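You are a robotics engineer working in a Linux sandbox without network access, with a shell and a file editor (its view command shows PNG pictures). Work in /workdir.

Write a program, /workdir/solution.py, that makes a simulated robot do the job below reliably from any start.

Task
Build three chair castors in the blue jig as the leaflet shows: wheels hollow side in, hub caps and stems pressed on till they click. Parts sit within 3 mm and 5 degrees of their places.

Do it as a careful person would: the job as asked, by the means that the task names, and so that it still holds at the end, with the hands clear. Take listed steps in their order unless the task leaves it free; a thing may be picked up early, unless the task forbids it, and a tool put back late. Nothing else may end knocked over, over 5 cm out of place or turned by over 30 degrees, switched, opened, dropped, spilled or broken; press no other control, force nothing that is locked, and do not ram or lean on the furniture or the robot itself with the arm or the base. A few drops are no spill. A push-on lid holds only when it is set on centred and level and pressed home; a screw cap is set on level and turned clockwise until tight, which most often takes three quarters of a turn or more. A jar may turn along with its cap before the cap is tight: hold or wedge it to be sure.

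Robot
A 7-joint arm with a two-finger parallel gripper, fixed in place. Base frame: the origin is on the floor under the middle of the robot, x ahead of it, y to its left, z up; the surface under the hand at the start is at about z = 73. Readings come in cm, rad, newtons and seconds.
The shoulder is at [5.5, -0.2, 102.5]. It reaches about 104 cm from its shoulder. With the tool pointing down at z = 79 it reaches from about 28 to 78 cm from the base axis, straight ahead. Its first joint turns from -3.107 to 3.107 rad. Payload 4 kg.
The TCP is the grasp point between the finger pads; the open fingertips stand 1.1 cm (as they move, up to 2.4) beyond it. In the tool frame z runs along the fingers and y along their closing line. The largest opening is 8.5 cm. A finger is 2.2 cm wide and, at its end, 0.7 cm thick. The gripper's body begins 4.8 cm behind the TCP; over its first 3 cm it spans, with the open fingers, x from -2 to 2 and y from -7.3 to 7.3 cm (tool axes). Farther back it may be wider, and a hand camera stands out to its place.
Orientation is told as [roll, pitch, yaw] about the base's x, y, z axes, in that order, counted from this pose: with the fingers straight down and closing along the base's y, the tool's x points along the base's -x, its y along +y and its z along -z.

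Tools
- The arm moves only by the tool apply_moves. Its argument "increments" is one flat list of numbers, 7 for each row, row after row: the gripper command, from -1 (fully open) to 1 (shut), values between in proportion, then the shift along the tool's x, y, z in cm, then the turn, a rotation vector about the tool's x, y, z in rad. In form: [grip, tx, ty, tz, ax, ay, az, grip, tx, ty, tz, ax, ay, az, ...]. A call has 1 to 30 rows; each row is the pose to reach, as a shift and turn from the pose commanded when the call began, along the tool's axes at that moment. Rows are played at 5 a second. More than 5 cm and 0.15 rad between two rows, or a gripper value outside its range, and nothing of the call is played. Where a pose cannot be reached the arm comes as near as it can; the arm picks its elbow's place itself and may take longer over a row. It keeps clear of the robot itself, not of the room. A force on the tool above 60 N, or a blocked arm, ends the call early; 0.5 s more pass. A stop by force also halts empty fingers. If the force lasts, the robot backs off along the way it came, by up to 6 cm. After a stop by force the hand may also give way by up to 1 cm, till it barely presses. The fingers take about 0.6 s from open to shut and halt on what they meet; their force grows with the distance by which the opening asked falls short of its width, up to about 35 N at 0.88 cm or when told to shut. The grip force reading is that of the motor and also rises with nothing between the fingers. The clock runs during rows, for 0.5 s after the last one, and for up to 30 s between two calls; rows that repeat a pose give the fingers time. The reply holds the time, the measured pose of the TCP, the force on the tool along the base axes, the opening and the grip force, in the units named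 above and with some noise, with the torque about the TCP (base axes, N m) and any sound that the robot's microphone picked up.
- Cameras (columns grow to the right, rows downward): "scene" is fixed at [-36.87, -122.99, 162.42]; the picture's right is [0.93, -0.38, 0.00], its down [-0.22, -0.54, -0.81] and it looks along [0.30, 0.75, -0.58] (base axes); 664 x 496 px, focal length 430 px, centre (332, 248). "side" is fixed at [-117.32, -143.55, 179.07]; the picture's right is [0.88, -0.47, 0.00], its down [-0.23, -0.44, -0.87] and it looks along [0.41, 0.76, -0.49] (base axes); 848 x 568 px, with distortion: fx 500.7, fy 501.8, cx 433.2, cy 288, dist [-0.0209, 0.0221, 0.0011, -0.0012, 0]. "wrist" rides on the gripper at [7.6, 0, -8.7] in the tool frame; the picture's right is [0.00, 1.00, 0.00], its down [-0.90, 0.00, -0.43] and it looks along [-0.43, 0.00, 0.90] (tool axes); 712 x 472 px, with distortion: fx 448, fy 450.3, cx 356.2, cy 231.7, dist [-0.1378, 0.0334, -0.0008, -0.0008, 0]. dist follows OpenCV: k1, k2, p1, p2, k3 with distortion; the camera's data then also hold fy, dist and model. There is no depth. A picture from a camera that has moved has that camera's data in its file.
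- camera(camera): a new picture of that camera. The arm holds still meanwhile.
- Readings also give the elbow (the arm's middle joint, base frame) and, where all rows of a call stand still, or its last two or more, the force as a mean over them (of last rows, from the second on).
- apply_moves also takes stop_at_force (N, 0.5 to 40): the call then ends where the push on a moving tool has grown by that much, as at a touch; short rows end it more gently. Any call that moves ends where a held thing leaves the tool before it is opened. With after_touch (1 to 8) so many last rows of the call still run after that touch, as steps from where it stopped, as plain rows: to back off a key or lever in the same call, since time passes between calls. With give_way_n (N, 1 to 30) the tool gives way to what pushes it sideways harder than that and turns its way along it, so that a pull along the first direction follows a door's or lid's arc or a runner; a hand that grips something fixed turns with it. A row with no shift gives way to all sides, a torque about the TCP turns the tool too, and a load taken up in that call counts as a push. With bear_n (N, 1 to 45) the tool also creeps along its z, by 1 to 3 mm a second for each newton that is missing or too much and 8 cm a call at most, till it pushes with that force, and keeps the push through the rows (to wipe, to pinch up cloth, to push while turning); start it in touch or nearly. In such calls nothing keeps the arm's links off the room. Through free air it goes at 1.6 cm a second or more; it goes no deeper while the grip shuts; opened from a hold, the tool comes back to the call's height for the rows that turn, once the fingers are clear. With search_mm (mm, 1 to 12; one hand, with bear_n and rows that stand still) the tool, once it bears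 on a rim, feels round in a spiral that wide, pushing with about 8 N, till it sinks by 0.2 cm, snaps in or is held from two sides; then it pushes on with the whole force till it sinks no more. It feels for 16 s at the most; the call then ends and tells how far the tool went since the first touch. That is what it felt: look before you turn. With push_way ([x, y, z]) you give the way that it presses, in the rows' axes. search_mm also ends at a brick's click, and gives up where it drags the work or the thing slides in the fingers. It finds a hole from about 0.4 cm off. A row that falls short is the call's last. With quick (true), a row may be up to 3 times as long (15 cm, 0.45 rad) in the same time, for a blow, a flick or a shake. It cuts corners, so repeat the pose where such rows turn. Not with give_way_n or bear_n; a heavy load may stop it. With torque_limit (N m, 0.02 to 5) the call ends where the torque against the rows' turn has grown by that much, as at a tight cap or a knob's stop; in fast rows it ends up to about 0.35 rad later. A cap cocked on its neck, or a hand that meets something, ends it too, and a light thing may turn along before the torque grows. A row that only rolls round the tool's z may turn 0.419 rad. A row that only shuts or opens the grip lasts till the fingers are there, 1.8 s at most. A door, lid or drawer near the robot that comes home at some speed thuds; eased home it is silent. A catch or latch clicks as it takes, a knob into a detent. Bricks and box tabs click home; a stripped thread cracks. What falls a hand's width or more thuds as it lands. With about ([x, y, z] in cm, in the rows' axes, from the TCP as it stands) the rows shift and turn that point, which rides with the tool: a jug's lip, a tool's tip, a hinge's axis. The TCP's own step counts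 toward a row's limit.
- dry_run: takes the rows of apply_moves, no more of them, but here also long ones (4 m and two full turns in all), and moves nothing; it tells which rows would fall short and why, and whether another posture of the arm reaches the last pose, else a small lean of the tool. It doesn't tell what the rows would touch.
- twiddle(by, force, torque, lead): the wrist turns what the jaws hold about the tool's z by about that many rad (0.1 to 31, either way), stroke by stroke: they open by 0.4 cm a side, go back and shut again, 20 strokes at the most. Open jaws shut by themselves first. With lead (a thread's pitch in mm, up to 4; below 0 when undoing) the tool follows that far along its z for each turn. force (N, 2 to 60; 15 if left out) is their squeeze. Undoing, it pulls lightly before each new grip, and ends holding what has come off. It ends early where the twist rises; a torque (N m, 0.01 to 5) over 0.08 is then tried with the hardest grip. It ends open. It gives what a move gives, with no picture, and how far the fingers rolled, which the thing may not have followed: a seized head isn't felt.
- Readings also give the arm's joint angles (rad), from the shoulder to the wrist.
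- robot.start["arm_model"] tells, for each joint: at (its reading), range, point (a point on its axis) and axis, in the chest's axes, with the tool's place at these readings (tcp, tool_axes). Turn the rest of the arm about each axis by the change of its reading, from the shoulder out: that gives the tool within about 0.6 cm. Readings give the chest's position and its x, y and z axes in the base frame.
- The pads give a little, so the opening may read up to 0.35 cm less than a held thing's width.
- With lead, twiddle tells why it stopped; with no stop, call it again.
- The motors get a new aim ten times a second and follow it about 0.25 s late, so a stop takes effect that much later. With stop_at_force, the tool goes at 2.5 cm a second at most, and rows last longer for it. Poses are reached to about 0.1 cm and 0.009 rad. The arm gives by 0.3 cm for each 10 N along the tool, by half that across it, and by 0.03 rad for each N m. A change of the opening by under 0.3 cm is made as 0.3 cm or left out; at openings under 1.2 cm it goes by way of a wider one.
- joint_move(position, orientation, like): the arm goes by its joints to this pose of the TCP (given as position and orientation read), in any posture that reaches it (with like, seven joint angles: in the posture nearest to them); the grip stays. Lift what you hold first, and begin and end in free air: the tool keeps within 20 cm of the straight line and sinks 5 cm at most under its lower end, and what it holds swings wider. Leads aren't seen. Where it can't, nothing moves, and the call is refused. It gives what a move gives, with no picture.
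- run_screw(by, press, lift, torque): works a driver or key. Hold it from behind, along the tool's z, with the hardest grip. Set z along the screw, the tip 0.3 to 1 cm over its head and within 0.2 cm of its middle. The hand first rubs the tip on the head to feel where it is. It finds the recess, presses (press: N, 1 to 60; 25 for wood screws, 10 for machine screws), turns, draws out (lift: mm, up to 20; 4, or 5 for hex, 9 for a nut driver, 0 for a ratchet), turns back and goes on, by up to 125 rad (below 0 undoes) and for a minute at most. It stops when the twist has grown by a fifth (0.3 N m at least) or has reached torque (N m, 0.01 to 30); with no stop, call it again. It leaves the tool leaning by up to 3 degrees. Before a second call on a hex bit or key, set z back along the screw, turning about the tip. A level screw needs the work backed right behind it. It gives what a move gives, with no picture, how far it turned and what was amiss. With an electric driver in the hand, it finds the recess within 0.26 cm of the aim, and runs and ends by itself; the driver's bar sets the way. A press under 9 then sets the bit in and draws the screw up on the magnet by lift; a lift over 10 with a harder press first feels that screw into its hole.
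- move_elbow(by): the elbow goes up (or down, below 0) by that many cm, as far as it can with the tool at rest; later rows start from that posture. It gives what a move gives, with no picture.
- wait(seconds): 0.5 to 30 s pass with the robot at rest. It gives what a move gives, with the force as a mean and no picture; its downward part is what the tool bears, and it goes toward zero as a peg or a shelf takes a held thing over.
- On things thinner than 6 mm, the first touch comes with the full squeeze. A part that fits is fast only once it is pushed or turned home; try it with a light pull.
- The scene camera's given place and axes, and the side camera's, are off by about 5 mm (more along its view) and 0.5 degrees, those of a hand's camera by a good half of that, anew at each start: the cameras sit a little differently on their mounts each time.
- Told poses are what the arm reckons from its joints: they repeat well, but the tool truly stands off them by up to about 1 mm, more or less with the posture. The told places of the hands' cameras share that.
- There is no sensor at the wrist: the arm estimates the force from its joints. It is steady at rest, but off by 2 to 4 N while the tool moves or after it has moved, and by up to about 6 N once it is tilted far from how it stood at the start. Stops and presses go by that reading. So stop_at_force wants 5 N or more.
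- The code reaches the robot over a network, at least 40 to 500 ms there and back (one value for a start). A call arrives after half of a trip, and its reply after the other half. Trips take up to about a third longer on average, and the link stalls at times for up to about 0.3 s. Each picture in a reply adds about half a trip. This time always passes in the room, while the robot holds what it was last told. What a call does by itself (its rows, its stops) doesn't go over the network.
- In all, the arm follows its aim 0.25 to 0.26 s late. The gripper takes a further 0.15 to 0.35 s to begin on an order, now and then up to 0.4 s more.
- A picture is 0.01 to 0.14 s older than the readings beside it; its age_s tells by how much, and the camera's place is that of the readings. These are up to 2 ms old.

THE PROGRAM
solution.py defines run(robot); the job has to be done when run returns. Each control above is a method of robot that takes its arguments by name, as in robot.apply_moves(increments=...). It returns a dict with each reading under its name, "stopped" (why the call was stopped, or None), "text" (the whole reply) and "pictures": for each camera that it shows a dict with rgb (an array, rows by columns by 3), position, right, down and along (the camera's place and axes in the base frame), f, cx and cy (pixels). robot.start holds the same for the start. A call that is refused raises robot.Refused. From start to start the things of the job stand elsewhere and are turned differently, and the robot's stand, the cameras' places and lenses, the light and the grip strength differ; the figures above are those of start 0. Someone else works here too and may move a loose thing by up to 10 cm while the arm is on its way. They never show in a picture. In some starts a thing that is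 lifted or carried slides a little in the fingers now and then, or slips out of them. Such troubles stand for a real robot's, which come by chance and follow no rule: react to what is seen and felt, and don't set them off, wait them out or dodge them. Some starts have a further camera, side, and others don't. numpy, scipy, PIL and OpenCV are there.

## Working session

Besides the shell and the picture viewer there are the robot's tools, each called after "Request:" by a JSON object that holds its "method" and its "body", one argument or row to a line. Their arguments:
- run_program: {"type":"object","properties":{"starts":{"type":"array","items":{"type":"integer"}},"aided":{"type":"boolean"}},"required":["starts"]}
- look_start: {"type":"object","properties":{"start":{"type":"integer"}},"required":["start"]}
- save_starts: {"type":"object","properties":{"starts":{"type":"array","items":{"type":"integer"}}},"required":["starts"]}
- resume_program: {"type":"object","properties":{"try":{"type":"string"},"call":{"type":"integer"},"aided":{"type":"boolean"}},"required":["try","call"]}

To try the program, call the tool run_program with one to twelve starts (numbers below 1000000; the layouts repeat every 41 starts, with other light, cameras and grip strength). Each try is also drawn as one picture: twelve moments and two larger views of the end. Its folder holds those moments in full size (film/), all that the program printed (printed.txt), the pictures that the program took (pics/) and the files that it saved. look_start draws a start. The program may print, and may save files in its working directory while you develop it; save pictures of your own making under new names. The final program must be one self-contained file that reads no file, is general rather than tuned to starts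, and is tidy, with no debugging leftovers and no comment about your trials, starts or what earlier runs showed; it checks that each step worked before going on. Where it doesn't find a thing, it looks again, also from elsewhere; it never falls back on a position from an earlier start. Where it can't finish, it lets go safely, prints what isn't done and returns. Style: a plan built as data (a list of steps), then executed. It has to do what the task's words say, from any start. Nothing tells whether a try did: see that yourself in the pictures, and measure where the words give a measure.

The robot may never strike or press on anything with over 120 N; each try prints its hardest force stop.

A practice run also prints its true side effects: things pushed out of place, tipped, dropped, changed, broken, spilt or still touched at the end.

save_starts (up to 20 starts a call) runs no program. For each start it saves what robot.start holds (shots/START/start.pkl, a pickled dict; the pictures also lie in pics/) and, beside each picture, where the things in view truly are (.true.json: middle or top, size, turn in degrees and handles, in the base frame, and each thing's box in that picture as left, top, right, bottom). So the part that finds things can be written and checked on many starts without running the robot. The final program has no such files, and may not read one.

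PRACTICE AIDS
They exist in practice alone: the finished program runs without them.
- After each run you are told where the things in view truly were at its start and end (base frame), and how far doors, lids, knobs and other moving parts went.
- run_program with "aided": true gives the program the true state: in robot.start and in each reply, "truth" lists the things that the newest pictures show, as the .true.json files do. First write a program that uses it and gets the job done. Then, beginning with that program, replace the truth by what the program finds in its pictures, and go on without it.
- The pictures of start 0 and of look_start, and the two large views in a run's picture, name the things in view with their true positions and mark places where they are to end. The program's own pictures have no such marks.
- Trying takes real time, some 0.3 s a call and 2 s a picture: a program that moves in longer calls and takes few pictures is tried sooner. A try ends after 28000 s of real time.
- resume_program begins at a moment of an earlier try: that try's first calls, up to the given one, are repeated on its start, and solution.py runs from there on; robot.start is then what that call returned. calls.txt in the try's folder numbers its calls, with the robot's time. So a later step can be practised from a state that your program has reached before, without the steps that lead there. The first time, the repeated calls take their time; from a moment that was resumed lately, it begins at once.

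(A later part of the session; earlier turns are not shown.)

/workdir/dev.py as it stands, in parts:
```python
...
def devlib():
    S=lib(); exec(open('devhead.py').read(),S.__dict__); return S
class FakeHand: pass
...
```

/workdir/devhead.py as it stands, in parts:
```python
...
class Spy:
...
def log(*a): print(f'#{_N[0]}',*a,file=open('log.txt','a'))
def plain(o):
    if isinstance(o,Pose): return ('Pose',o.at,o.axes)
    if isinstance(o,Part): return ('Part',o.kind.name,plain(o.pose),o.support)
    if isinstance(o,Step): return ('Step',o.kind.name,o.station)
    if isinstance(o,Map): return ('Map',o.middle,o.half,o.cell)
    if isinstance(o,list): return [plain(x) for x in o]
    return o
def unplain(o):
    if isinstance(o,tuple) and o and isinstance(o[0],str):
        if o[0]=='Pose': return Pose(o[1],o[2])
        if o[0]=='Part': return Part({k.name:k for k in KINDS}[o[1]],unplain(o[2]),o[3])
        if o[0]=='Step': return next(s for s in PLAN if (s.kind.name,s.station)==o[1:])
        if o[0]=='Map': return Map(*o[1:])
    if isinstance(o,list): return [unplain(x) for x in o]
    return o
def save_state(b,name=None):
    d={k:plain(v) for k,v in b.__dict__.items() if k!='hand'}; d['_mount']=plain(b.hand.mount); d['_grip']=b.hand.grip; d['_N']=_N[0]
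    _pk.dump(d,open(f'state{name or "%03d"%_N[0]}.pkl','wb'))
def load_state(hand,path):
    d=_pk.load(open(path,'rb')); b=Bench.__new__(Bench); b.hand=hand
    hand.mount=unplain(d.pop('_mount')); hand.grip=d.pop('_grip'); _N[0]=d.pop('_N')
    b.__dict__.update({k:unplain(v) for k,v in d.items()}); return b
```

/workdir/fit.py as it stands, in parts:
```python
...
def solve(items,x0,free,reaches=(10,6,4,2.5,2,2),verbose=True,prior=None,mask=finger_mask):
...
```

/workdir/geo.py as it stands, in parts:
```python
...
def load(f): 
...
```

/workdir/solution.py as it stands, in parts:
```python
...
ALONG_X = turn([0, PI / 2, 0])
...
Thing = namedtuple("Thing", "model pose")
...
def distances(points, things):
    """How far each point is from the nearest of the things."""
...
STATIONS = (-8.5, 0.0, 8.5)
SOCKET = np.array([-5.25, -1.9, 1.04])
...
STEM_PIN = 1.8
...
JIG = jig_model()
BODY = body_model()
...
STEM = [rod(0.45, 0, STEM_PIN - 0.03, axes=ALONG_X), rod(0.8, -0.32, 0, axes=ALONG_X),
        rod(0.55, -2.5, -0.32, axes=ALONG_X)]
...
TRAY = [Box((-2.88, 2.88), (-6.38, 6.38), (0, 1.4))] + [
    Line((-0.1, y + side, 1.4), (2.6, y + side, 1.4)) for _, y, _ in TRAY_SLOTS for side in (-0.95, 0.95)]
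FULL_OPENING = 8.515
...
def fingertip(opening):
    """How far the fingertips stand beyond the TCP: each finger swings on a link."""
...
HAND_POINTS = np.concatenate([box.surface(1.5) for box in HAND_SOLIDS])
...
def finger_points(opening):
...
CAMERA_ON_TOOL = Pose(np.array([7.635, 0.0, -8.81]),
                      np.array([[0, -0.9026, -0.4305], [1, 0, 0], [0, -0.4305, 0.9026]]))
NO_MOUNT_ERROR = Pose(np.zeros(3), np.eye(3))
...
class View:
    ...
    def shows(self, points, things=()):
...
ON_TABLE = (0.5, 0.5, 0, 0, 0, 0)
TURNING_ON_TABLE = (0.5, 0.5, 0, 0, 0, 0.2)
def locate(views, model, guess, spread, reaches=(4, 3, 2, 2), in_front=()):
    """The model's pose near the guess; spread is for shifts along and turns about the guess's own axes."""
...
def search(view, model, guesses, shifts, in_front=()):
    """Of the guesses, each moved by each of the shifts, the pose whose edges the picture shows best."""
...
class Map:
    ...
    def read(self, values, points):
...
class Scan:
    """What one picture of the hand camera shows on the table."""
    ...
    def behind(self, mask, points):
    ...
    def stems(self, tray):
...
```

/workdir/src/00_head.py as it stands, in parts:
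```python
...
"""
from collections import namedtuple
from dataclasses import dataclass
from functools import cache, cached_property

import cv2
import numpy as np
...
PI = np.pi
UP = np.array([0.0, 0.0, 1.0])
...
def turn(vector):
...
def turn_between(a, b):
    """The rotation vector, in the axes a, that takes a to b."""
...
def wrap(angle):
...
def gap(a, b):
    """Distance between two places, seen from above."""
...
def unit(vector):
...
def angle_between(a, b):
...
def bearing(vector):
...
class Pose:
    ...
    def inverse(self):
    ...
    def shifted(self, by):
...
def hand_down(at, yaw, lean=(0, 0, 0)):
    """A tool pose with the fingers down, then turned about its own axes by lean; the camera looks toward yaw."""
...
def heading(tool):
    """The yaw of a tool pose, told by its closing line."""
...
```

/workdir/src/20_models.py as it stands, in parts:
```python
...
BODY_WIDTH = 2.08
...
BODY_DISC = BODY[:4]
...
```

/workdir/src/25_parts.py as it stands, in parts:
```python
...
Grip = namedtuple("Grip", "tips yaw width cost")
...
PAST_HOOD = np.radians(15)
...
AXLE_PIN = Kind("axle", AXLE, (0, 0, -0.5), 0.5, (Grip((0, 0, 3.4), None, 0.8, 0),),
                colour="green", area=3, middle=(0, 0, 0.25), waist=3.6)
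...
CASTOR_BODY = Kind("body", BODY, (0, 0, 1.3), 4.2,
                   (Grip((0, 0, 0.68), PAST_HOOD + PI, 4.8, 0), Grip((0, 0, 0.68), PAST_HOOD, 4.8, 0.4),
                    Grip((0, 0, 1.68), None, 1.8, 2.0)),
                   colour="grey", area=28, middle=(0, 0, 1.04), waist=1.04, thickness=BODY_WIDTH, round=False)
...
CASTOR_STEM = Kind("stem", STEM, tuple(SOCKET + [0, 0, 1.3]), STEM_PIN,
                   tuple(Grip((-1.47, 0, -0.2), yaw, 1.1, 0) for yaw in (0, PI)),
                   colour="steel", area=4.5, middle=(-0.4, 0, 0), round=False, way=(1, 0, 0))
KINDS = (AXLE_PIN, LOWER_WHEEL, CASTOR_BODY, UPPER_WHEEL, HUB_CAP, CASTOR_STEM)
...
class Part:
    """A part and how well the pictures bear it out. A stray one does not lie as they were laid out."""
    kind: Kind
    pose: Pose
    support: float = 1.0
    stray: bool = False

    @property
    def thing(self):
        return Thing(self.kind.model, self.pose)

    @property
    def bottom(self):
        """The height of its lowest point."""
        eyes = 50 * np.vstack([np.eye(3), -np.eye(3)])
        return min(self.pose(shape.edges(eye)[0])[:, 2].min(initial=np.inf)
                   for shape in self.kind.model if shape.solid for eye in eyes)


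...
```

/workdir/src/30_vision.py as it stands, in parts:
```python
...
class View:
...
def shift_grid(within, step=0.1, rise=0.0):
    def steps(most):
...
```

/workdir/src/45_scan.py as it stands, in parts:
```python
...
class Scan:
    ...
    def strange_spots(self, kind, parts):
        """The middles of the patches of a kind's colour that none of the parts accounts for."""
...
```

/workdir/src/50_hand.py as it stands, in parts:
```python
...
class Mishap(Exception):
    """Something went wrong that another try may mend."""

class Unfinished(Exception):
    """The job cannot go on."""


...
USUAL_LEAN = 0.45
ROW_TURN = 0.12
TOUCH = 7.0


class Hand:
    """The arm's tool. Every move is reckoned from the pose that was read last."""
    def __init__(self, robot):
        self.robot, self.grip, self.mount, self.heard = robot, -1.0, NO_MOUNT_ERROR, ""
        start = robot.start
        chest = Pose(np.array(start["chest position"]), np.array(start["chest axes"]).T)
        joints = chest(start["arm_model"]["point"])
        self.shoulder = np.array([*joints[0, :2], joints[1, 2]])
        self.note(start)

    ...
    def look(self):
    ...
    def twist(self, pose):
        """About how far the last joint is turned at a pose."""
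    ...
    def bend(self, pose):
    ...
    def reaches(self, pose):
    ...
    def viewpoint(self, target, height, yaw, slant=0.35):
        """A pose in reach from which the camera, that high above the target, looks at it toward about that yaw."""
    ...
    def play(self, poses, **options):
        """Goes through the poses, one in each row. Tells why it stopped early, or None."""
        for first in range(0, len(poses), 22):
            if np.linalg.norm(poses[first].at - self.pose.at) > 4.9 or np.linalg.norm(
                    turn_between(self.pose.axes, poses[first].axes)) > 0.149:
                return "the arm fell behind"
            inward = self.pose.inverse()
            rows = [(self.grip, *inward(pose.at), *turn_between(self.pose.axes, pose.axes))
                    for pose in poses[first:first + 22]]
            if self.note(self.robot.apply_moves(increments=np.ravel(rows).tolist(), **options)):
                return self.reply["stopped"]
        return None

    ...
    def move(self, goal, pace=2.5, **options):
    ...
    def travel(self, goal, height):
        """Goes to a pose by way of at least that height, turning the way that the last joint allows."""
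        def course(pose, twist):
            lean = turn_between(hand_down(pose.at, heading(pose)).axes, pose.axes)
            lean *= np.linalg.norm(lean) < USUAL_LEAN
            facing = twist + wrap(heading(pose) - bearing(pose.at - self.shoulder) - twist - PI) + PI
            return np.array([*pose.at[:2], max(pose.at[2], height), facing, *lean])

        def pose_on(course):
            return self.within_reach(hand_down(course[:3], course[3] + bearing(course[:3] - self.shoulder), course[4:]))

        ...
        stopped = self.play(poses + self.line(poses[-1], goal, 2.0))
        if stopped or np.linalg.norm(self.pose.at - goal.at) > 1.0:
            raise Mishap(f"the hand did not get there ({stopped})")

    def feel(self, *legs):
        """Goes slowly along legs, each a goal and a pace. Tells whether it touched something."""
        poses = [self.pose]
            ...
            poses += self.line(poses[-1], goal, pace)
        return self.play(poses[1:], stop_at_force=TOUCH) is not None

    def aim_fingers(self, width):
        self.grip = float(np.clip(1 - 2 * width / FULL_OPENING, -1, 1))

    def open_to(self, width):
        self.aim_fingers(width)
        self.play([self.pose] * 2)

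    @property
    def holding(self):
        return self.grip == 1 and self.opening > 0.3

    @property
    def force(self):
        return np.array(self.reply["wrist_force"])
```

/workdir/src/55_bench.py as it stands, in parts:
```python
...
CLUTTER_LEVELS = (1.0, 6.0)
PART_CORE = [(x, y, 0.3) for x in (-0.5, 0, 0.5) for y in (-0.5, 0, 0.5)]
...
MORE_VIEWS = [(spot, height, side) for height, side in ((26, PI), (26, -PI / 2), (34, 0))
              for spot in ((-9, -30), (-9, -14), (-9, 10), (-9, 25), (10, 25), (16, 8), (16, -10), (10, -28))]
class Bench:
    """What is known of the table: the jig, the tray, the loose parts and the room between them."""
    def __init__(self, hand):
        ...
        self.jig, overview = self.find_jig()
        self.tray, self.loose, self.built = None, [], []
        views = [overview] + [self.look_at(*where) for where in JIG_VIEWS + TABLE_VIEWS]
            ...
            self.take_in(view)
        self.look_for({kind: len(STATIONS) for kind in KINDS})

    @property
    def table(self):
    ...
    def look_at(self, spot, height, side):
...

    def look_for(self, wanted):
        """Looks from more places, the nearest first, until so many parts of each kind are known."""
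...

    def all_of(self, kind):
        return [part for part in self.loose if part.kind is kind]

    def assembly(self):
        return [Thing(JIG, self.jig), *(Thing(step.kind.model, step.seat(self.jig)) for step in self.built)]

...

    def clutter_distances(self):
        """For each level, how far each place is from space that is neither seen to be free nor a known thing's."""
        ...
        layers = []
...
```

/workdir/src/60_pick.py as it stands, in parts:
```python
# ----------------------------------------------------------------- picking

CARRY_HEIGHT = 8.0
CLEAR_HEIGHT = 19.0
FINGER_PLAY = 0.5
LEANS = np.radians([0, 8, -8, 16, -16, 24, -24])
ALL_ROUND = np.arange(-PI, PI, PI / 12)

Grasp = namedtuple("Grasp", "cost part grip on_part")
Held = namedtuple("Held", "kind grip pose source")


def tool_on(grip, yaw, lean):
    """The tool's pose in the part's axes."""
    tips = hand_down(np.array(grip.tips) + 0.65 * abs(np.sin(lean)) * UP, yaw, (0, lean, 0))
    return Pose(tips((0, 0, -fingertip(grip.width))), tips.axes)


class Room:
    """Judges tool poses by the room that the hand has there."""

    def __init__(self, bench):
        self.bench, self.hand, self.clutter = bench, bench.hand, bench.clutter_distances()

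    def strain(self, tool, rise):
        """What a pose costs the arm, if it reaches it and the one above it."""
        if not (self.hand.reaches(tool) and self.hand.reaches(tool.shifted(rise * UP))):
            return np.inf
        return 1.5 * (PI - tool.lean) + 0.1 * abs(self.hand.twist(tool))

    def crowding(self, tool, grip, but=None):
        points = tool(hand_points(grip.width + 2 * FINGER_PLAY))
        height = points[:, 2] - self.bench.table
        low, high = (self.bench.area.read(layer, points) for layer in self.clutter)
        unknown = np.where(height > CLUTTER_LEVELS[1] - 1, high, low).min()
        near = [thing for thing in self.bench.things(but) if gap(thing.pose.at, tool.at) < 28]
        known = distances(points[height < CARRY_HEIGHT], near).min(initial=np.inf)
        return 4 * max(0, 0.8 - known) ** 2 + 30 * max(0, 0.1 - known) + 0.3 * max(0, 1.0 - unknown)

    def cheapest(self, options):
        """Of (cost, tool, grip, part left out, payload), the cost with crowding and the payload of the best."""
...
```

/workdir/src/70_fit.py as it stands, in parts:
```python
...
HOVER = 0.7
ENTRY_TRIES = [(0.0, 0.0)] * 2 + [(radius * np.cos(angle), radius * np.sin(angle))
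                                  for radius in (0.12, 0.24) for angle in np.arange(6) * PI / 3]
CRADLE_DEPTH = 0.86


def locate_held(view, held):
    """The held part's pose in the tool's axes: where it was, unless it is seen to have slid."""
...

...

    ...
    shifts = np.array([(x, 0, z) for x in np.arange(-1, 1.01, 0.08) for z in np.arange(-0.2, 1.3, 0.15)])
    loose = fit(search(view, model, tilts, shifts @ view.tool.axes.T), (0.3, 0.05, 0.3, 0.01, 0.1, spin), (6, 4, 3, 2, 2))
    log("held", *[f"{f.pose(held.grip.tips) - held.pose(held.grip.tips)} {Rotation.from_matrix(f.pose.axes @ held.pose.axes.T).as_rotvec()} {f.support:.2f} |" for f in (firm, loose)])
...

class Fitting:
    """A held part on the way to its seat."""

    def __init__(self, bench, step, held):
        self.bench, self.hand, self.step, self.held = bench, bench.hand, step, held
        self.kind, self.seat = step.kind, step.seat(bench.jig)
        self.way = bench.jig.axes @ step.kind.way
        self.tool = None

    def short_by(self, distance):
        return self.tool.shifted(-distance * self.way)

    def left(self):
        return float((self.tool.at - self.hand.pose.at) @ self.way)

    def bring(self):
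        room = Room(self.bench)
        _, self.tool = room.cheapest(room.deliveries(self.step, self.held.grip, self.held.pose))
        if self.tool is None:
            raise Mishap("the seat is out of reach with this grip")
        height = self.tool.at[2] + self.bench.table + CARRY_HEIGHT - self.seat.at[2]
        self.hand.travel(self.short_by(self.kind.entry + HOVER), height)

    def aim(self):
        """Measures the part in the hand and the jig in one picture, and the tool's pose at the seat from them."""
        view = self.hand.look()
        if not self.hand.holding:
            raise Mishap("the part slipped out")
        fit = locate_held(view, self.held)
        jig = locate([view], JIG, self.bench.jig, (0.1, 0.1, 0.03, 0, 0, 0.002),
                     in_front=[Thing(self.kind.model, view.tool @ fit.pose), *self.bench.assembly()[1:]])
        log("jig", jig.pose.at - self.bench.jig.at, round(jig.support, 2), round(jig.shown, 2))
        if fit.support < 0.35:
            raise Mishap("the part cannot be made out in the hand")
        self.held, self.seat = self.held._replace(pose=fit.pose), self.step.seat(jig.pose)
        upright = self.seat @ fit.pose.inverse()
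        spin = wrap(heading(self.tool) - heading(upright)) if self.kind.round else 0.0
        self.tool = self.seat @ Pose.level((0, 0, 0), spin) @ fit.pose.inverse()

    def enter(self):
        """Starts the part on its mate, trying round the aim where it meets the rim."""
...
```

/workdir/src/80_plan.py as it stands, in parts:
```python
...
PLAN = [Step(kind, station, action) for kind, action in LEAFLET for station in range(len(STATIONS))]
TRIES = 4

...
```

```bash
cd /workdir; cat > ed.py <<'E'
def sub(p,*pairs):
    s=open(p).read()
    for a,b in pairs:
        assert s.count(a)==1,(p,a,s.count(a)); s=s.replace(a,b)
    open(p,'w').write(s)
def between(p,a,b,new):
    s=open(p).read(); i=s.index(a); j=s.index(b,i) if b else len(s); open(p,'w').write(s[:i]+new+s[j:])
E
python - <<'E'
from ed import *
sub('src/25_parts.py',("PAST_HOOD + PI, 4.8, 0), Grip((0, 0, 0.68), PAST_HOOD, 4.8, 0.4)","PAST_HOOD, 4.8, 0), Grip((0, 0, 0.68), PAST_HOOD + PI, 4.8, 0.4)"))
sub('src/55_bench.py',
 ("self.tray, self.loose, self.built = None, [], []","self.tray, self.loose, self.built, self.failed_grasps = None, [], [], []"),
 ("""        self.look_for({kind: len(STATIONS) for kind in KINDS})
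""","""        self.look_further()
        self.last_place = self.jig.at
        self.layout = np.array([self.jig.at, *(part.pose.at for part in self.loose)], np.float32)[:, :2]
"""))
between('src/55_bench.py','    def look_for','    def all_of','''    def more_views(self):
        """Yields pictures of the table from many more places, the nearest first."""
        left = list(MORE_VIEWS)
        while left:
            where = min((where for where in left if where[1:] == left[0][1:]),
                        key=lambda where: gap(self.jig((*where[0], 0)), self.hand.pose.at))
            left.remove(where)
            yield self.look_at(*where)

    def look_further(self):
        def complete():
            return all(len(self.all_of(kind)) >= len(STATIONS) for kind in KINDS)

        for view in () if complete() else self.more_views():
            self.take_in(view)
            if complete():
                return

''')
between('src/55_bench.py','    def assembly','    def clutter_distances','''    def forget(self, part):
        self.loose = [other for other in self.loose if other is not part]
        self.last_place = part.pose.at

    def fitted(self):
        return [Part(step.kind, step.seat(self.jig)) for step in self.built]

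    def assembly(self):
        return [Thing(JIG, self.jig), *(part.thing for part in self.fitted())]

    def things(self, but=None):
        trays = [] if self.tray is None else [Thing(TRAY, self.tray)]
        return self.assembly() + trays + [part.thing for part in self.loose if part is not but]

    def scan(self, view):
        """Notes the free space that a picture shows, and forgets the parts in whose place it shows the bare table."""
        scan = Scan(view, self.table, self.table_colour, self.assembly())
        for part in self.loose:
            if scan.behind(scan.is_bare, part.pose(PART_CORE)).all():
                self.forget(part)
        for unseen, level in zip(self.unseen, CLUTTER_LEVELS):
            unseen &= ~scan.behind(scan.is_bare, self.area.points + level * UP)
        return scan

    def take_in(self, view, doubted=None):
        """Adds the parts that a picture shows. The doubted one is kept only if it is among them."""
        scan = self.scan(view)
        if doubted:
            self.forget(doubted)
        tray = scan.tray()
        self.tray = self.tray if tray is None else tray
        for part in scan.parts([doubted] if doubted else []) + ([] if self.tray is None else scan.stems(self.tray)):
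            twins = [other for other in self.loose if gap(other.pose.at, part.pose.at) < 1.5]
            if all(part.support > twin.support and not twin.stray for twin in twins):
                self.loose = [other for other in self.loose if other not in twins] + [part]

''')
open('src/60_pick.py','w').write('''# ----------------------------------------------------------------- picking

CARRY_HEIGHT = 8.0
CLEAR_HEIGHT = 19.0
FINGER_PLAY = 0.5
LEANS = np.radians([0, 8, -8, 16, -16, 24, -24])
ALL_ROUND = np.arange(-PI, PI, PI / 12)

Grasp = namedtuple("Grasp", "part grip tool")
Held = namedtuple("Held", "kind grip pose")

# A choice: its own cost, the tool poses that it needs room for, the opening
# there, and a part that the fingers may touch.
Option = namedtuple("Option", "choice cost tools opening but", defaults=[None])


def tool_on(grip, yaw, lean):
    """The tool's pose in the part's axes."""
    tips = hand_down(np.array(grip.tips) + 0.65 * abs(np.sin(lean)) * UP, yaw, (0, lean, 0))
    return Pose(tips((0, 0, -fingertip(grip.width))), tips.axes)


def open_for(grip):
    return grip.width + 2 * FINGER_PLAY


class Room:
    """Judges tool poses by the room that the hand has there."""

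    def __init__(self, bench):
        self.bench, self.hand, self.clutter = bench, bench.hand, bench.clutter_distances()

    def strain(self, tool, rise=CARRY_HEIGHT):
        """What a pose costs the arm, if it reaches it and the one above it."""
        hand, lean = self.hand, PI - tool.lean
        if not (hand.reaches(tool) and hand.reaches(tool.shifted(rise * UP))):
            return np.inf
        return 1.5 * lean + 0.1 * abs(hand.twist(tool)) + 8 * max(0, 0.8 - hand.bend(tool)) * (lean > USUAL_LEAN)

    def crowding(self, tool, opening, but=None):
        points = tool(np.vstack([HAND_POINTS, finger_points(opening)]))
        height = points[:, 2] - self.bench.table
        if height[:len(HAND_POINTS)].min() < 0.5:
            return np.inf
        low, high = (self.bench.area.read(layer, points) for layer in self.clutter)
        unknown = np.where(height > CLUTTER_LEVELS[1] - 1, high, low)[height < 22].min(initial=np.inf)
        near = [thing for thing in self.bench.things(but) if gap(thing.pose.at, tool.at) < 28]
        known = distances(points[height < CARRY_HEIGHT], near).min(initial=np.inf)
        failed = sum(np.linalg.norm(tool.at - other.at) < 1 and abs(tool.axes[:, 1] @ other.axes[:, 1]) > 0.9
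                     for other in self.bench.failed_grasps)
        return 4 * max(0, 0.8 - known) ** 2 + 30 * max(0, 0.1 - known) + 0.3 * max(0, 1.0 - unknown) + 2 * failed

    def cheapest(self, options, what):
        best, least = None, np.inf
        for option in sorted(options, key=lambda option: option.cost):
            if option.cost >= least:
                break
            cost = option.cost + sum(self.crowding(tool, option.opening, option.but) for tool in option.tools)
            if cost < least:
                best, least = option.choice, cost
        log("cheapest", what, round(least, 2))
        if best is None:
            raise Mishap(f"{what} is out of reach")
        return best

    def deliveries(self, step, grip, in_hand):
        """The tool poses that put a held part on its seat."""
        seat = step.seat(self.bench.jig)
        spins = ALL_ROUND + seat.yaw - heading(seat @ in_hand.inverse()) if step.kind.round else [0.0]
        tools = [seat @ Pose.level((0, 0, 0), spin) @ in_hand.inverse() for spin in spins]
        rise = self.bench.table + CARRY_HEIGHT - seat.at[2]
        return [Option(tool, self.strain(tool, rise), [tool], open_for(grip)) for tool in tools]

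    def best_grasp(self, step, parts):
        options = []
        for grip, lean in product(step.kind.grips, LEANS):
            onward = None
            for yaw in ALL_ROUND if grip.yaw is None else [grip.yaw]:
                on_part = tool_on(grip, yaw, lean)
                if onward is None or not step.kind.round:
                    onward = min(option.cost for option in self.deliveries(step, grip, on_part.inverse()))
                for part in parts:
                    tool = part.pose @ on_part
                    cost = grip.cost + onward + self.strain(tool)
                    options.append(Option(Grasp(part, grip, tool), cost, [tool], open_for(grip), part))
        return self.cheapest(options, f"the {step.kind.name}")

    def viewpoints(self, spot, height, count):
        """Free poses that look at a spot from sides well apart."""
        hand, options, chosen = self.hand, [], []
        for yaw in ALL_ROUND[::2]:
            pose = hand.viewpoint(spot, height, yaw, slant=0.6)
            camera = pose @ CAMERA_ON_TOOL
            aside = angle_between(spot - camera.at, camera.axes[:, 2])
            options.append((self.crowding(pose, FULL_OPENING) + 10 * max(0, aside - 0.35)
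                            + 0.1 * abs(hand.twist(pose) - hand.twist(hand.pose)), pose))
        for _ in range(count):
            chosen.append(min(options, key=lambda option: option[0] + sum(
                max(0, 2.0 - abs(wrap(heading(option[1]) - heading(pose)))) ** 2 for pose in chosen))[1])
        return sorted(chosen, key=hand.twist, reverse=hand.twist(hand.pose) > 0)


def lifted(bench, tool, height=CARRY_HEIGHT):
    """The pose above a tool pose with the fingertips at a height over the table."""
    tips = tool((0, 0, fingertip(bench.hand.opening_asked)))
    return tool.shifted((bench.table + height - tips[2]) * UP)


def go_to(bench, goal):
    """Travels with an empty hand: low over short ways and from the jig, else high."""
    short = gap(bench.hand.pose.at, bench.jig.at) < 15 or gap(bench.hand.pose.at, goal.at) < 12
    bench.hand.travel(goal, goal.at[2] if short else max(goal.at[2], lifted(bench, goal, CLEAR_HEIGHT).at[2]))


def approach(bench, step):
    """Brings the open hand over a part that a close look bears out, and tells how to take it."""
    hand, parts = bench.hand, bench.all_of(step.kind)
    parts = [part for part in parts if part.stray] or parts
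    for looks in range(4):
        grasp = Room(bench).best_grasp(step, parts)
        hand.aim_fingers(open_for(grasp.grip))
        above = lifted(bench, grasp.tool)
        if looks and gap(above.at, hand.pose.at) < 1 and np.linalg.norm(turn_between(above.axes, hand.pose.axes)) < 0.3:
            break
        go_to(bench, above)
        if grasp.part.stray or looks == 3:
            break
        bench.take_in(hand.look(), doubted=grasp.part)
        parts = [part for part in bench.all_of(step.kind) if gap(part.pose.at, grasp.part.pose.at) < 1.5]
        log("above", step, grasp.grip.width, round(np.degrees(PI - above.lean)), parts and (parts[0].pose.at - grasp.part.pose.at, round(parts[0].support, 2)))
        if not parts:
            raise Mishap(f"the {step.kind.name} is not where it was seen")
    return grasp


def take(bench, grasp):
    """Comes down round a part from above it, makes sure that it is there, and grips it."""
    hand, (part, grip, tool) = bench.hand, grasp
    bench.forget(part)
    touched = hand.feel((tool.shifted((hand.pose.at[2] - tool.at[2] - 0.7) * UP), 1.0), (tool.shifted(UP), 0.5), (tool, 0.25))
    if touched and hand.pose.at[2] > tool.at[2] + 0.25:
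        bench.failed_grasps.append(tool)
        raise Mishap("the fingers met something on the way down")
    fit = locate([hand.look()], part.kind.model, part.pose, ON_TABLE if part.kind.round else TURNING_ON_TABLE,
                 in_front=bench.things())
    log("down", fit.pose.at - part.pose.at, round(fit.support, 2), round(fit.shown, 2), hand.pose.at - tool.at)
    if fit.support < 0.3 or gap(fit.pose(grip.tips), part.pose(grip.tips)) > 0.3:
        raise Mishap(f"the {part.kind.name} is no longer between the fingers")
    in_hand = tool.inverse() @ part.pose
    offset = hand.pose.inverse()(fit.pose(grip.tips)) - in_hand(grip.tips)
    hand.open_to(0)
    log("shut", hand.opening, offset)
    if not -0.4 < hand.opening - grip.width < 0.7:
        bench.failed_grasps.append(tool)
        hand.open_to(max(hand.opening, grip.width) + 2 * FINGER_PLAY)
        raise Mishap(f"the fingers did not close on the {part.kind.name}")
    hand.held = Held(part.kind, grip, in_hand.shifted(offset * [1, 0, 1]))
''')
open('src/65_strays.py','w').write('''# ------------------------------------------------------------------ strays
# A part that has slipped out or was moved is looked for by its colour and
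# measured from several sides. One that lies wrongly is taken with the hand
# leaning one way and put down with it leaning the other, as often as needed.

MOST_LEAN = np.radians(55)
TURNING_LEANS = np.radians([-45, -30, -15, 0, 15, 30, 45, 55])
FALLS_BACK = np.radians(103)
ANY_WAY = (0.5, 0.5, 0.5, 0.2, 0.2, 0.2)


def tilts():
    """Turns that take the z axis to directions all round, about ten degrees apart."""
    return [turn(yaw * UP) @ turn((0, tilt, 0)) for tilt in np.linspace(0, PI, 19)
            for yaw in np.linspace(0, 2 * PI, max(1, round(36 * np.sin(tilt))), endpoint=False)]


def meeting_point(rays, near):
    """The point nearest to rays, each given by two points on it."""
    across = [np.eye(3) - np.outer(unit(b - a), unit(b - a)) for a, b in rays]
    return np.linalg.solve(sum(across) + 0.01 * np.eye(3), sum(m @ a for m, (a, _) in zip(across, rays)) + 0.01 * near)


def stray_guesses(views, kind, middle, in_front):
    def best(model, turns, point, within):
        guesses = [Pose(point - axes @ kind.middle, axes) for axes in turns]
        return search(views, model, guesses, shift_grid(within, 0.15 + 0.03 * within, min(within, 0.8)), in_front)

    if kind is CASTOR_BODY:
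        discs = best(BODY_DISC, [axes for axes in tilts() if axes[2, 2] > -0.1], middle, 2.0)[:4]
        discs = [locate(views, BODY_DISC, disc, ANY_WAY, (8, 5, 3, 2), in_front) for disc in discs]
        disc = max(discs, key=lambda fit: fit.support).pose
        spins = [disc.axes @ turn((flip, 0, 0)) @ turn(yaw * UP) for flip in (0, PI) for yaw in np.arange(0, 2 * PI, 0.07)]
        return best(BODY, spins, disc(kind.middle), 0.2)[:4]
    if kind is CASTOR_STEM:
        return best(STEM, [axes @ ALONG_X.T for axes in tilts()], middle, 0.8)[:12]
    guesses = best(kind.model, tilts(), middle, 0.8 + 0.02 * kind.area)[:8]
    return guesses + [Pose(guess(2 * np.array(kind.middle)), guess.axes @ turn((PI, 0, 0))) for guess in guesses[:3]]


def examine(bench, kind, spot):
    """Looks at a place from three sides for a part of the kind that lies any way. Tells the part, or None."""
    hand, views, rays = bench.hand, [], []
    hand.aim_fingers(FULL_OPENING)
    for pose in Room(bench).viewpoints(spot, 19, 3):
        go_to(bench, pose)
        views.append(hand.look())
        scan = bench.scan(views[-1])
        spots = scan.strange_spots(kind, bench.loose + bench.fitted())
        rays += [(scan.view.camera.at, other) for other in sorted(spots, key=lambda other: gap(other, spot))[:1]
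                 if gap(other, spot) < 4]
    log("examine", kind.name, bench.jig.inverse()(spot), len(rays))
    if not rays:
        return None
    middle = meeting_point(rays, spot)
    near = [thing for thing in bench.things() if gap(thing.pose.at, middle) < (20 if thing.model is JIG else 10)]
    fits = [locate(views, kind.model, guess, ANY_WAY, (10, 7, 5, 3, 2, 2), near)
            for guess in stray_guesses(views, kind, middle, near)]
    parts = [Part(kind, fit.pose, fit.support, stray=True) for fit in fits if fit.shown > 0.4]
    part = max((part for part in parts if part.bottom > bench.table - 0.25), key=lambda part: part.support, default=None)
    log("found", bench.jig.inverse()(middle), part and (bench.jig.inverse()(part.pose(kind.middle)), round(np.degrees(part.pose.lean)), round(part.bottom - bench.table, 2)), np.sort([fit.support for fit in fits])[::-1][:6])
    if part is None or part.support < 0.42:
        return None
    if kind is CASTOR_STEM:
        along = part.pose.axes[:, 0]
        across = unit(np.cross(UP, along))
        part.pose = Pose(part.pose.at, np.stack([along, across, np.cross(along, across)], 1))
    elif part.pose.lean < 0.06 and part.pose.at[2] < bench.table + 0.2:
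        part.pose, part.stray = Pose.level((*part.pose.at[:2], bench.table), part.pose.yaw), False
    return part


def hunt(bench, kind, spare):
    """Looks for one more part of a kind: where it was last, among the spare parts of its colour, then everywhere."""
    hand, tried = bench.hand, []

    def near_views():
        hand.aim_fingers(FULL_OPENING)
        for pose in Room(bench).viewpoints(np.array([*place[:2], bench.table]), 27, 2):
            go_to(bench, pose)
            yield hand.look()

    def spots(views):
        for view in views:
            found = bench.scan(view).strange_spots(kind, bench.loose + bench.fitted())
            free = bench.clutter_distances()[0]
            for spot in sorted(found, key=lambda spot: gap(spot, place)):
                if bench.area.read(free, spot) > -0.6 and all(gap(spot, other) > 2 for other in tried):
                    yield spot

    def spare_spots():
        for part in sorted(spare, key=lambda part: part.support):
            if part.kind.colour == kind.colour and part in bench.loose:
                bench.forget(part)
                yield part.pose(part.kind.middle)
                bench.loose.append(part)

    place = bench.last_place
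    for spot in islice(chain(spots(near_views()), spare_spots(), spots(bench.more_views())), 10):
        tried.append(spot)
        part = examine(bench, kind, spot)
        if part:
            bench.loose.append(part)
            return True
    return False


def turning_grasp(bench, part):
    """The grasp of a fallen part that lets it be put down the nearest to upright."""
    room, kind, options = Room(bench), part.kind, []
    axis, waist, width = part.pose.axes[:, 2], part.pose((0, 0, kind.waist)), kind.grips[0].width
    if not kind.round:
        across = [part.pose.axes @ turn(PAST_HOOD * UP)[:, 1]]
    elif abs(axis[2]) > 0.97:
        across = [part.pose.axes @ turn(yaw * UP)[:, 1] for yaw in ALL_ROUND[:12]]
    else:
        across = [unit(np.cross(UP, axis))]
    ways = [(line, width, 0.8) for line in across] + [(axis, kind.thickness, 0.3)] * (kind.thickness > 0)
    floor = part.bottom + 0.1
    for (line, width, depth), side, lean in product(ways, (1, -1), TURNING_LEANS):
        if abs(line[2]) > 0.6:
            continue
        closing, down = side * line, unit(line[2] * line - UP)
        axes = np.stack([np.cross(closing, down), closing, down], 1) @ turn((0, lean, 0))
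        tool = Pose(waist + (depth - fingertip(width)) * axes[:, 2], axes)
        tool = tool.shifted(max(0, floor - tool(finger_points(width))[:, 2].min()) * UP)
        grip = Grip(part.pose.inverse()(tool((0, 0, fingertip(width)))), None, width, 0)
        left = max(0, angle_between(-axis, axes[:, 2]) - PI / 4)
        upright = left < (0.95 if kind.thickness else 0.2)
        cost = room.strain(tool) + 2 * left + 3 * (not upright) + 3 * (left > FALLS_BACK)
        options.append(Option(Grasp(part, grip, tool), cost, [tool], open_for(grip), part if kind.round else None))
    return room.cheapest(options, f"the fallen {kind.name}")


def putting_down(bench, held):
    """The tool's pose, at the origin's height 0, that sets a held part down as upright as the hand can."""
    down = -held.pose.axes[:, 2]
    angle, about = angle_between(down, UP), unit(np.cross(down, UP))
    for lean in np.linspace(min(angle, MOST_LEAN), 0, 23):
        if angle - lean > FALLS_BACK or (held.kind is AXLE_PIN and angle - lean > 0.3):
            lean = angle - PI / 2 if held.kind is AXLE_PIN else angle - PI
        tool = hand_down((0, 0, 0), 0, lean * about)
        tool = tool.shifted(-min(Part(held.kind, tool @ held.pose).bottom - 0.03,
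                                 tool(finger_points(open_for(held.grip)))[:, 2].min() - 0.05) * UP)
        if tool(HAND_POINTS)[:, 2].min() > 0.6:
            break
    return tool


def put_aside(bench):
    """Sets the held part down on the freest place among those where the parts were laid out."""
    hand, held, room = bench.hand, bench.hand.held, Room(bench)
    outline = cv2.convexHull(bench.layout)
    spots = np.array([spot for spot in bench.area.points[::4, ::4].reshape(-1, 3)
                      if cv2.pointPolygonTest(outline, spot[:2].tolist(), True) > 0.5])
    free = np.minimum(distances(spots + 0.5 * UP, bench.things()), bench.area.read(room.clutter[0], spots))
    setting, options = putting_down(bench, held), []
    setting = setting.shifted(-(setting @ held.pose)(held.kind.middle) * [1, 1, 0])
    for n, yaw in product(np.argsort(-free)[:25], ALL_ROUND[::2]):
        tools = [Pose.level(spots[n], yaw) @ setting]
        axis = (tools[0] @ held.pose).axes[:, 2]
        if axis[2] < 0.5:
            tools.append(hand_down(spots[n] + 2.5 * UP, bearing(axis), (0, MOST_LEAN, 0)))
        cost = sum(map(room.strain, tools)) + 0.7 * max(0, 9 - free[n]) + 0.02 * gap(spots[n], hand.pose.at)
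        options.append(Option(tools[0], cost, tools, open_for(held.grip)))
    tool = room.cheapest(options, "a free place")
    log("aside", bench.jig.inverse()(tool.at), round(np.degrees(PI - tool.lean)), round(np.degrees((tool @ held.pose).lean)))
    hand.travel(tool.shifted(CARRY_HEIGHT * UP), tool.at[2] + CARRY_HEIGHT + 2)
    hand.feel((tool.shifted(UP), 0.8), (tool, 0.2))
    bench.last_place = tool.at
    hand.let_go()
    hand.move(hand.pose.shifted(-4 * hand.pose.axes[:, 2]), pace=0.8)
    hand.move(lifted(bench, hand.pose, CARRY_HEIGHT + 1))


def turn_over(bench, part):
    grasp = turning_grasp(bench, part)
    log("turn", grasp.grip.width, round(np.degrees(PI - grasp.tool.lean)))
    bench.hand.aim_fingers(open_for(grasp.grip))
    go_to(bench, lifted(bench, grasp.tool, CARRY_HEIGHT + 2))
    take(bench, grasp)
    put_aside(bench)


def gather(bench, steps):
    """Sees to it that the parts for these steps are known and stand right. Tells a kind that is short, or None."""
    wanted = Counter(step.kind for step in steps)
    for _ in range(12):
        fallen = [part for part in bench.loose if part.pose.lean > USUAL_LEAN and part.kind is not CASTOR_STEM]
        short = [kind for kind in KINDS if len(bench.all_of(kind)) < wanted[kind]]
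        spare = [part for part in bench.loose if len(bench.all_of(part.kind)) > wanted[part.kind]]
        if fallen:
            turn_over(bench, fallen[0])
        elif not short:
            return None
        elif not hunt(bench, short[0], spare):
            return short[0]
    raise Mishap("a fallen part does not stay upright")
''')
sub('src/00_head.py',("from collections import namedtuple","from collections import Counter, namedtuple"),("cached_property\n","cached_property\nfrom itertools import chain, islice, product\n"))
sub('src/50_hand.py',("""        self.robot, self.grip, self.mount, self.heard = robot, -1.0, NO_MOUNT_ERROR, ""
""","""        self.robot, self.mount, self.heard = robot, NO_MOUNT_ERROR, ""
        self.opening_asked, self.held = FULL_OPENING, None
"""),("            rows = [(self.grip, *inward","            grip = 1 - 2 * self.opening_asked / FULL_OPENING\n            rows = [(grip, *inward"),
 ("""        return self.play(poses[1:], stop_at_force=TOUCH) is not None
""","""        stopped = self.play(poses[1:], stop_at_force=TOUCH)
        self.check_hold()
        return stopped is not None
"""),
 ("""        if stopped or np.linalg""","""        self.check_hold()
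        if stopped or np.linalg"""),
 ("ROW_TURN = 0.12\n","ROW_TURN = 0.12\nFINGER_PLAY = 0.5\n"))
between('src/50_hand.py','    def aim_fingers','    @property\n    def force','''    def aim_fingers(self, width):
        self.opening_asked = float(min(width, FULL_OPENING))

    def open_to(self, width):
        self.aim_fingers(width)
        self.play([self.pose] * 2)

    def let_go(self):
        self.held = None
        self.open_to(self.opening + 2 * FINGER_PLAY)

    def check_hold(self):
        if self.held and self.opening < 0.3:
            name, self.held = self.held.kind.name, None
            raise Mishap(f"the {name} slipped out")

''')
sub('src/60_pick.py',("FINGER_PLAY = 0.5\n",""))
sub('src/70_fit.py',
 ("search(view, model, tilts, shifts @ view.tool.axes.T)","search([view], model, tilts, shifts @ view.tool.axes.T)[0]"),
 ("CRADLE_DEPTH = 0.86\n","CRADLE_DEPTH = 0.86\nON_BLOCK = Grip((-4.2, SOCKET[1], BODY_WIDTH), None, 0.0, 0)\nROUND_BLOCK = Grip((-4.7, SOCKET[1], BODY_WIDTH + 0.2), None, 4.0, 0)\n"))
between('src/70_fit.py','class Fitting',None,'''class Fitting:
    """A held part on the way to its seat."""

    def __init__(self, bench, step):
        self.bench, self.hand, self.step = bench, bench.hand, step
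        self.kind, self.seat = step.kind, step.seat(bench.jig)
        self.way = bench.jig.axes @ step.kind.way
        room, held = Room(bench), self.hand.held
        self.tool = room.cheapest(room.deliveries(step, held.grip, held.pose), "the seat")

    def short_by(self, distance):
        return self.tool.shifted(-distance * self.way)

    def left(self):
        return float((self.tool.at - self.hand.pose.at) @ self.way)

    def bring(self):
        height = self.tool.at[2] + self.bench.table + CARRY_HEIGHT - self.seat.at[2]
        self.hand.travel(self.short_by(self.kind.entry + HOVER), height)

    def aim(self):
        """Measures the part in the hand and the jig in one picture, and the tool's pose at the seat from them."""
        view = self.hand.look()
        fit = locate_held(view, self.hand.held)
        jig = locate([view], JIG, self.bench.jig, (0.1, 0.1, 0.03, 0, 0, 0.002),
                     in_front=[Thing(self.kind.model, view.tool @ fit.pose), *self.bench.assembly()[1:]])
        log("jig", jig.pose.at - self.bench.jig.at, round(jig.support, 2), round(jig.shown, 2))
        if fit.support < 0.35:
            self.hand.open_to(0)
            self.hand.check_hold()
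            raise Mishap(f"the {self.kind.name} cannot be made out in the hand")
        self.hand.held, self.seat = self.hand.held._replace(pose=fit.pose), self.step.seat(jig.pose)
        upright = self.seat @ fit.pose.inverse()
        spin = wrap(heading(self.tool) - heading(upright)) if self.kind.round else 0.0
        self.tool = self.seat @ Pose.level((0, 0, 0), spin) @ fit.pose.inverse()

    def enter(self):
        """Starts the part on its mate, trying round the aim where it meets the rim."""
        hand, entry = self.hand, self.kind.entry
        across = np.cross(self.way, self.seat.axes[:, 1]), self.seat.axes[:, 1]
        for count, offset in enumerate(ENTRY_TRIES):
            if count < 2:
                self.aim()
                aimed = self.tool
            self.tool = aimed.shifted(np.dot(offset, across))
            touched = hand.feel((self.short_by(entry + 0.3), 0.4), (self.short_by(max(entry - 0.7, -0.2)), 0.12))
            log("enter", count, touched, hand.pose.at - self.short_by(entry).at, hand.force)
            if self.left() < entry - 0.28:
                return
            hand.move(self.short_by(entry + HOVER))
        raise Mishap(f"the {self.kind.name} does not go on")

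    def lower(self, to):
        """Goes on until the part is that far from its seat, or touches."""
        if self.left() > to + 0.15:
            self.hand.feel((self.short_by(min(to + 0.7, self.left())), 0.4), (self.short_by(to), 0.12))
        log("lower", self.hand.pose.at - self.tool.at, self.hand.force)

    def press_home(self):
        """Pushes harder and harder until it clicks, then takes the load off. Tells whether it clicked."""
        hand, start, rest = self.hand, self.hand.pose.at, self.hand.force
        for pushes in range(1, 14):
            if hand.clicked or (rest - hand.force) @ self.way > 32 or self.left() < -0.6:
                break
            hand.move(hand.pose.shifted(0.2 * self.way))
        log("press", pushes, hand.heard, hand.pose.at - self.tool.at, hand.force)
        hand.move(hand.pose.shifted(min(0, (hand.pose.at - start) @ self.way - 0.2 * (pushes - 1)) * self.way))
        return hand.clicked

    def let_go(self):
        self.bench.last_place = self.seat.at
        self.hand.let_go()
        self.hand.move(lifted(self.bench, self.hand.pose, CARRY_HEIGHT + 0.5))

    def over_block(self, grip):
        """Goes to above the body's block, with the fingers across it. Tells the tool's pose down there."""
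        room = Room(self.bench)
        tools = [self.seat @ tool_on(grip, yaw, lean) for yaw in (0, PI) for lean in LEANS]
        tool = room.cheapest([Option(tool, room.strain(tool) + 0.3 * abs(room.hand.twist(tool) - room.hand.twist(self.tool)),
                                     [], grip.width) for tool in tools], "the cradle")
        self.hand.aim_fingers(grip.width)
        self.hand.travel(tool.shifted(2 * UP), lifted(self.bench, tool).at[2])
        return tool

    def block_is_down(self):
        """Feels how high the top of the block is."""
        tool = self.over_block(ON_BLOCK)
        self.hand.feel((tool.shifted(1.2 * UP), 0.4), (tool.shifted(-0.25 * UP), 0.15))
        height = self.hand.pose.at[2] - tool.at[2]
        log("block", round(height, 2), self.hand.force)
        self.hand.move(lifted(self.bench, self.hand.pose, CARRY_HEIGHT + 0.5))
        return height < CRADLE_DEPTH / 2

    def sweep_block(self, by):
        """Slides a block that lies on the cradle's wall to and fro, so that it drops in."""
        tool, side = self.over_block(ROUND_BLOCK), self.seat.axes[:, 1]
        swing = (ROUND_BLOCK.width - BODY_WIDTH) / 2 + by
        self.hand.feel((tool, 0.3), (tool.shifted(swing * side), 0.15), (tool.shifted(-swing * side), 0.15), (tool, 0.6))
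        self.hand.move(lifted(self.bench, self.hand.pose, CARRY_HEIGHT + 0.5))


def set_down(fitting):
    fitting.enter()
    fitting.lower(-0.3)
    fitting.let_go()


def set_in_cradle(fitting):
    fitting.enter()
    fitting.lower(CRADLE_DEPTH - 0.15)
    fitting.let_go()
    for by in (0.2, 0.35, 0.5):
        if fitting.block_is_down():
            return
        fitting.sweep_block(by)
    if not fitting.block_is_down():
        raise Mishap("the body does not drop into its cradle")


def press_on(fitting):
    fitting.hand.heard = ""
    fitting.enter()
    fitting.lower(0.1)
    if not fitting.press_home():
        raise Mishap(f"the {fitting.kind.name} did not click")
    fitting.let_go()


def shows_seated(bench, step, view):
    seat, way = step.seat(bench.jig), bench.jig.axes @ step.kind.way
    others = [Thing(JIG, bench.jig.shifted(-0.1 * UP)),
              *(Thing(other.kind.model, other.seat(bench.jig)) for other in bench.built if other != step)]
    spread = (0.1, 0.1, 0.2, 0.03, 0.03, 0.05 * (not step.kind.round))
    fit = max((locate([view], step.kind.model, seat.shifted(-back * way), spread, in_front=others)
               for back in (0, 0.4, 0.8)), key=lambda fit: fit.support)
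    off = seat.inverse() @ fit.pose
    log("after", off.at, turn_between(np.eye(3), off.axes), round(fit.support, 2), round(fit.shown, 2))
    return fit.support > 0.45 and np.linalg.norm(off.at) < 0.35 and off.lean < 0.1


def is_seated(bench, step):
    """Whether the step's part is seen in its seat, from where the hand is or else from two other sides."""
    hand = bench.hand
    if shows_seated(bench, step, hand.look()):
        return True
    hand.aim_fingers(FULL_OPENING)
    for pose in Room(bench).viewpoints(step.seat(bench.jig).at, 19, 2):
        go_to(bench, pose)
        if shows_seated(bench, step, hand.look()):
            return True
    return False
''')
sub('src/50_hand.py',("""    @property
    def force""","""    @property
    def clicked(self):
        return "snap" in self.heard or "click" in self.heard

    @property
    def force"""))
between('src/80_plan.py','TRIES = 4',None,'''TRIES = 8


def carry_out(bench, step):
    take(bench, approach(bench, step))
    fitting = Fitting(bench, step)
    fitting.bring()
    step.action(fitting)
    if not is_seated(bench, step):
        raise Mishap(f"the {step.kind.name} is not in its place")
    bench.built.append(step)


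def regain(bench):
    """After a mishap: frees the hand, and takes back the steps whose axles were knocked out."""
    hand = bench.hand
    if hand.held and hand.held.kind is CASTOR_STEM and hand.pose.at[2] < bench.table + CARRY_HEIGHT:
        hand.move(hand.pose.shifted(-(STEM_PIN + HOVER) * bench.jig.axes[:, 0]), pace=0.4)
    hand.move(hand.pose.shifted(max(0, bench.table + CARRY_HEIGHT + 6 - hand.pose.at[2]) * UP), pace=1.0)
    hand.check_hold()
    if hand.held:
        put_aside(bench)
    place = bench.last_place
    for step in list(bench.built):
        bare = all(other is step or other.station != step.station for other in bench.built)
        if bare and gap(place, step.seat(bench.jig).at) < 15 and not is_seated(bench, step):
            bench.built.remove(step)
    bench.last_place = place


def execute(bench, plan):
    """Does the steps in their order. A castor for which a step keeps failing is left as it is."""
    mishaps, upset = Counter(), False
    while steps := [step for step in plan if step not in bench.built]:
        step, hopeless = steps[0], None
        try:
            if upset:
                regain(bench)
                upset = False
            elif lost := gather(bench, steps):
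                print(f"One {lost.name} cannot be found.")
                hopeless = [other for other in steps if other.kind is lost][-1]
            else:
                carry_out(bench, step)
        except (Mishap, bench.hand.robot.Refused) as mishap:
            print(f"At the {step}: {mishap}.")
            log("MISHAP", mishap)
            if isinstance(mishap, Slip):
                bench.last_place = bench.hand.pose.at
            mishaps[step] += 1
            upset, hopeless = True, step if mishaps[step] >= TRIES else None
        if hopeless:
            plan = [other for other in plan if other.station != hopeless.station or other.kind in
                    KINDS[:KINDS.index(hopeless.kind)]]


def run(robot):
    hand = Hand(robot)
    try:
        bench = Bench(hand)
        execute(bench, PLAN)
    except Unfinished as reason:
        print("Not done:", reason)
''')
sub('src/50_hand.py',('class Unfinished','''class Slip(Mishap):
    """The held part has left the fingers."""


class Unfinished'''),('raise Mishap(f"the {name} slipped out")','raise Slip(f"the {name} slipped out")'))
sub('devhead.py',("plain(o.pose),o.support)","plain(o.pose),o.support,o.stray)"),("unplain(o[2]),o[3])","unplain(o[2]),*o[3:])"),
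 ("d['_grip']=b.hand.grip","d['_open']=b.hand.opening_asked"),
 ("hand.grip=d.pop('_grip');","hand.opening_asked=d.pop('_open') if '_open' in d else (1-d.pop('_grip'))*FULL_OPENING/2;"),
 ("for k,v in d.items()}); return b","""for k,v in d.items()})
    if 'layout' not in d:
        import glob,os
        l=[unplain(x) for x in _pk.load(open(sorted(glob.glob(os.path.dirname(path)+'/state*.pkl'))[0],'rb'))['loose']]
        b.failed_grasps=[]; b.last_place=b.jig.at; b.layout=np.array([b.jig.at,*(p.pose.at for p in l)],np.float32)[:,:2]
    return b"""))
E
cat > e7.py <<'E'
# resume: run steps from a state; OFFS forces body errors
import os
_aim=Fitting.aim
OFFS=[0.05,-0.06,0.1]
def aim(self):
    _aim(self)
    if self.kind is CASTOR_BODY: self.tool=self.seat@Pose.level((0,0,0),OFFS[self.step.station])@self.seat.inverse()@self.tool
Fitting.aim=aim
def run(robot):
    hand=Hand(Spy(robot)); b=load_state(hand,'/workdir/runs/014_start4/state115.pkl')
    execute(b,PLAN)
E
python build.py devhead.py e7.py; python -m pyflakes solution.py 2>/dev/null | head
```

```text
1809 lines
```

Request:
{"method": "resume_program", "body": {
  "try": "014_start4",
  "call": 115
}}

```text
start 4: the program ran to its end; ended at 707 s after 207 calls; force stops 0; side effects: none; picture: runs/016_start4/film.png
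truly, at the start (base frame, cm): 
truly, at the end (base frame, cm): axle pin middle [40.0, -42.8, 76.7], turned -23.0 degrees; castor wheel middle [28.0, -54.8, 75.1], turned 144.0 degrees; castor wheel middle [34.0, -48.8, 78.0], turned -158.0 degrees; castor body middle [26.8, -54.0, 76.6], turned -135.0 degrees; axle pin middle [34.0, -48.8, 76.7], turned 145.0 degrees; castor wheel middle [34.0, -48.9, 75.1], turned 31.0 degrees; castor wheel middle [28.0, -54.8, 78.0], turned -138.0 degrees; castor body middle [38.8, -42.0, 76.6], turned -135.0 degrees; axle pin middle [28.0, -54.8, 76.7], turned 169.0 degrees; castor wheel middle [40.0, -42.8, 75.1], turned -80.0 degrees; castor wheel middle [40.0, -42.8, 78.0], turned -95.0 degrees; castor body middle [32.8, -48.1, 76.6], turned -136.0 degrees; hub cap middle [28.0, -54.8, 79.5], turned -60.0 degrees; castor stem middle [34.7, -40.1, 76.6], turned -135.0 degrees; hub cap middle [34.0, -48.8, 79.5], turned -122.0 degrees; castor stem middle [28.7, -46.1, 76.6], turned -136.0 degrees
```

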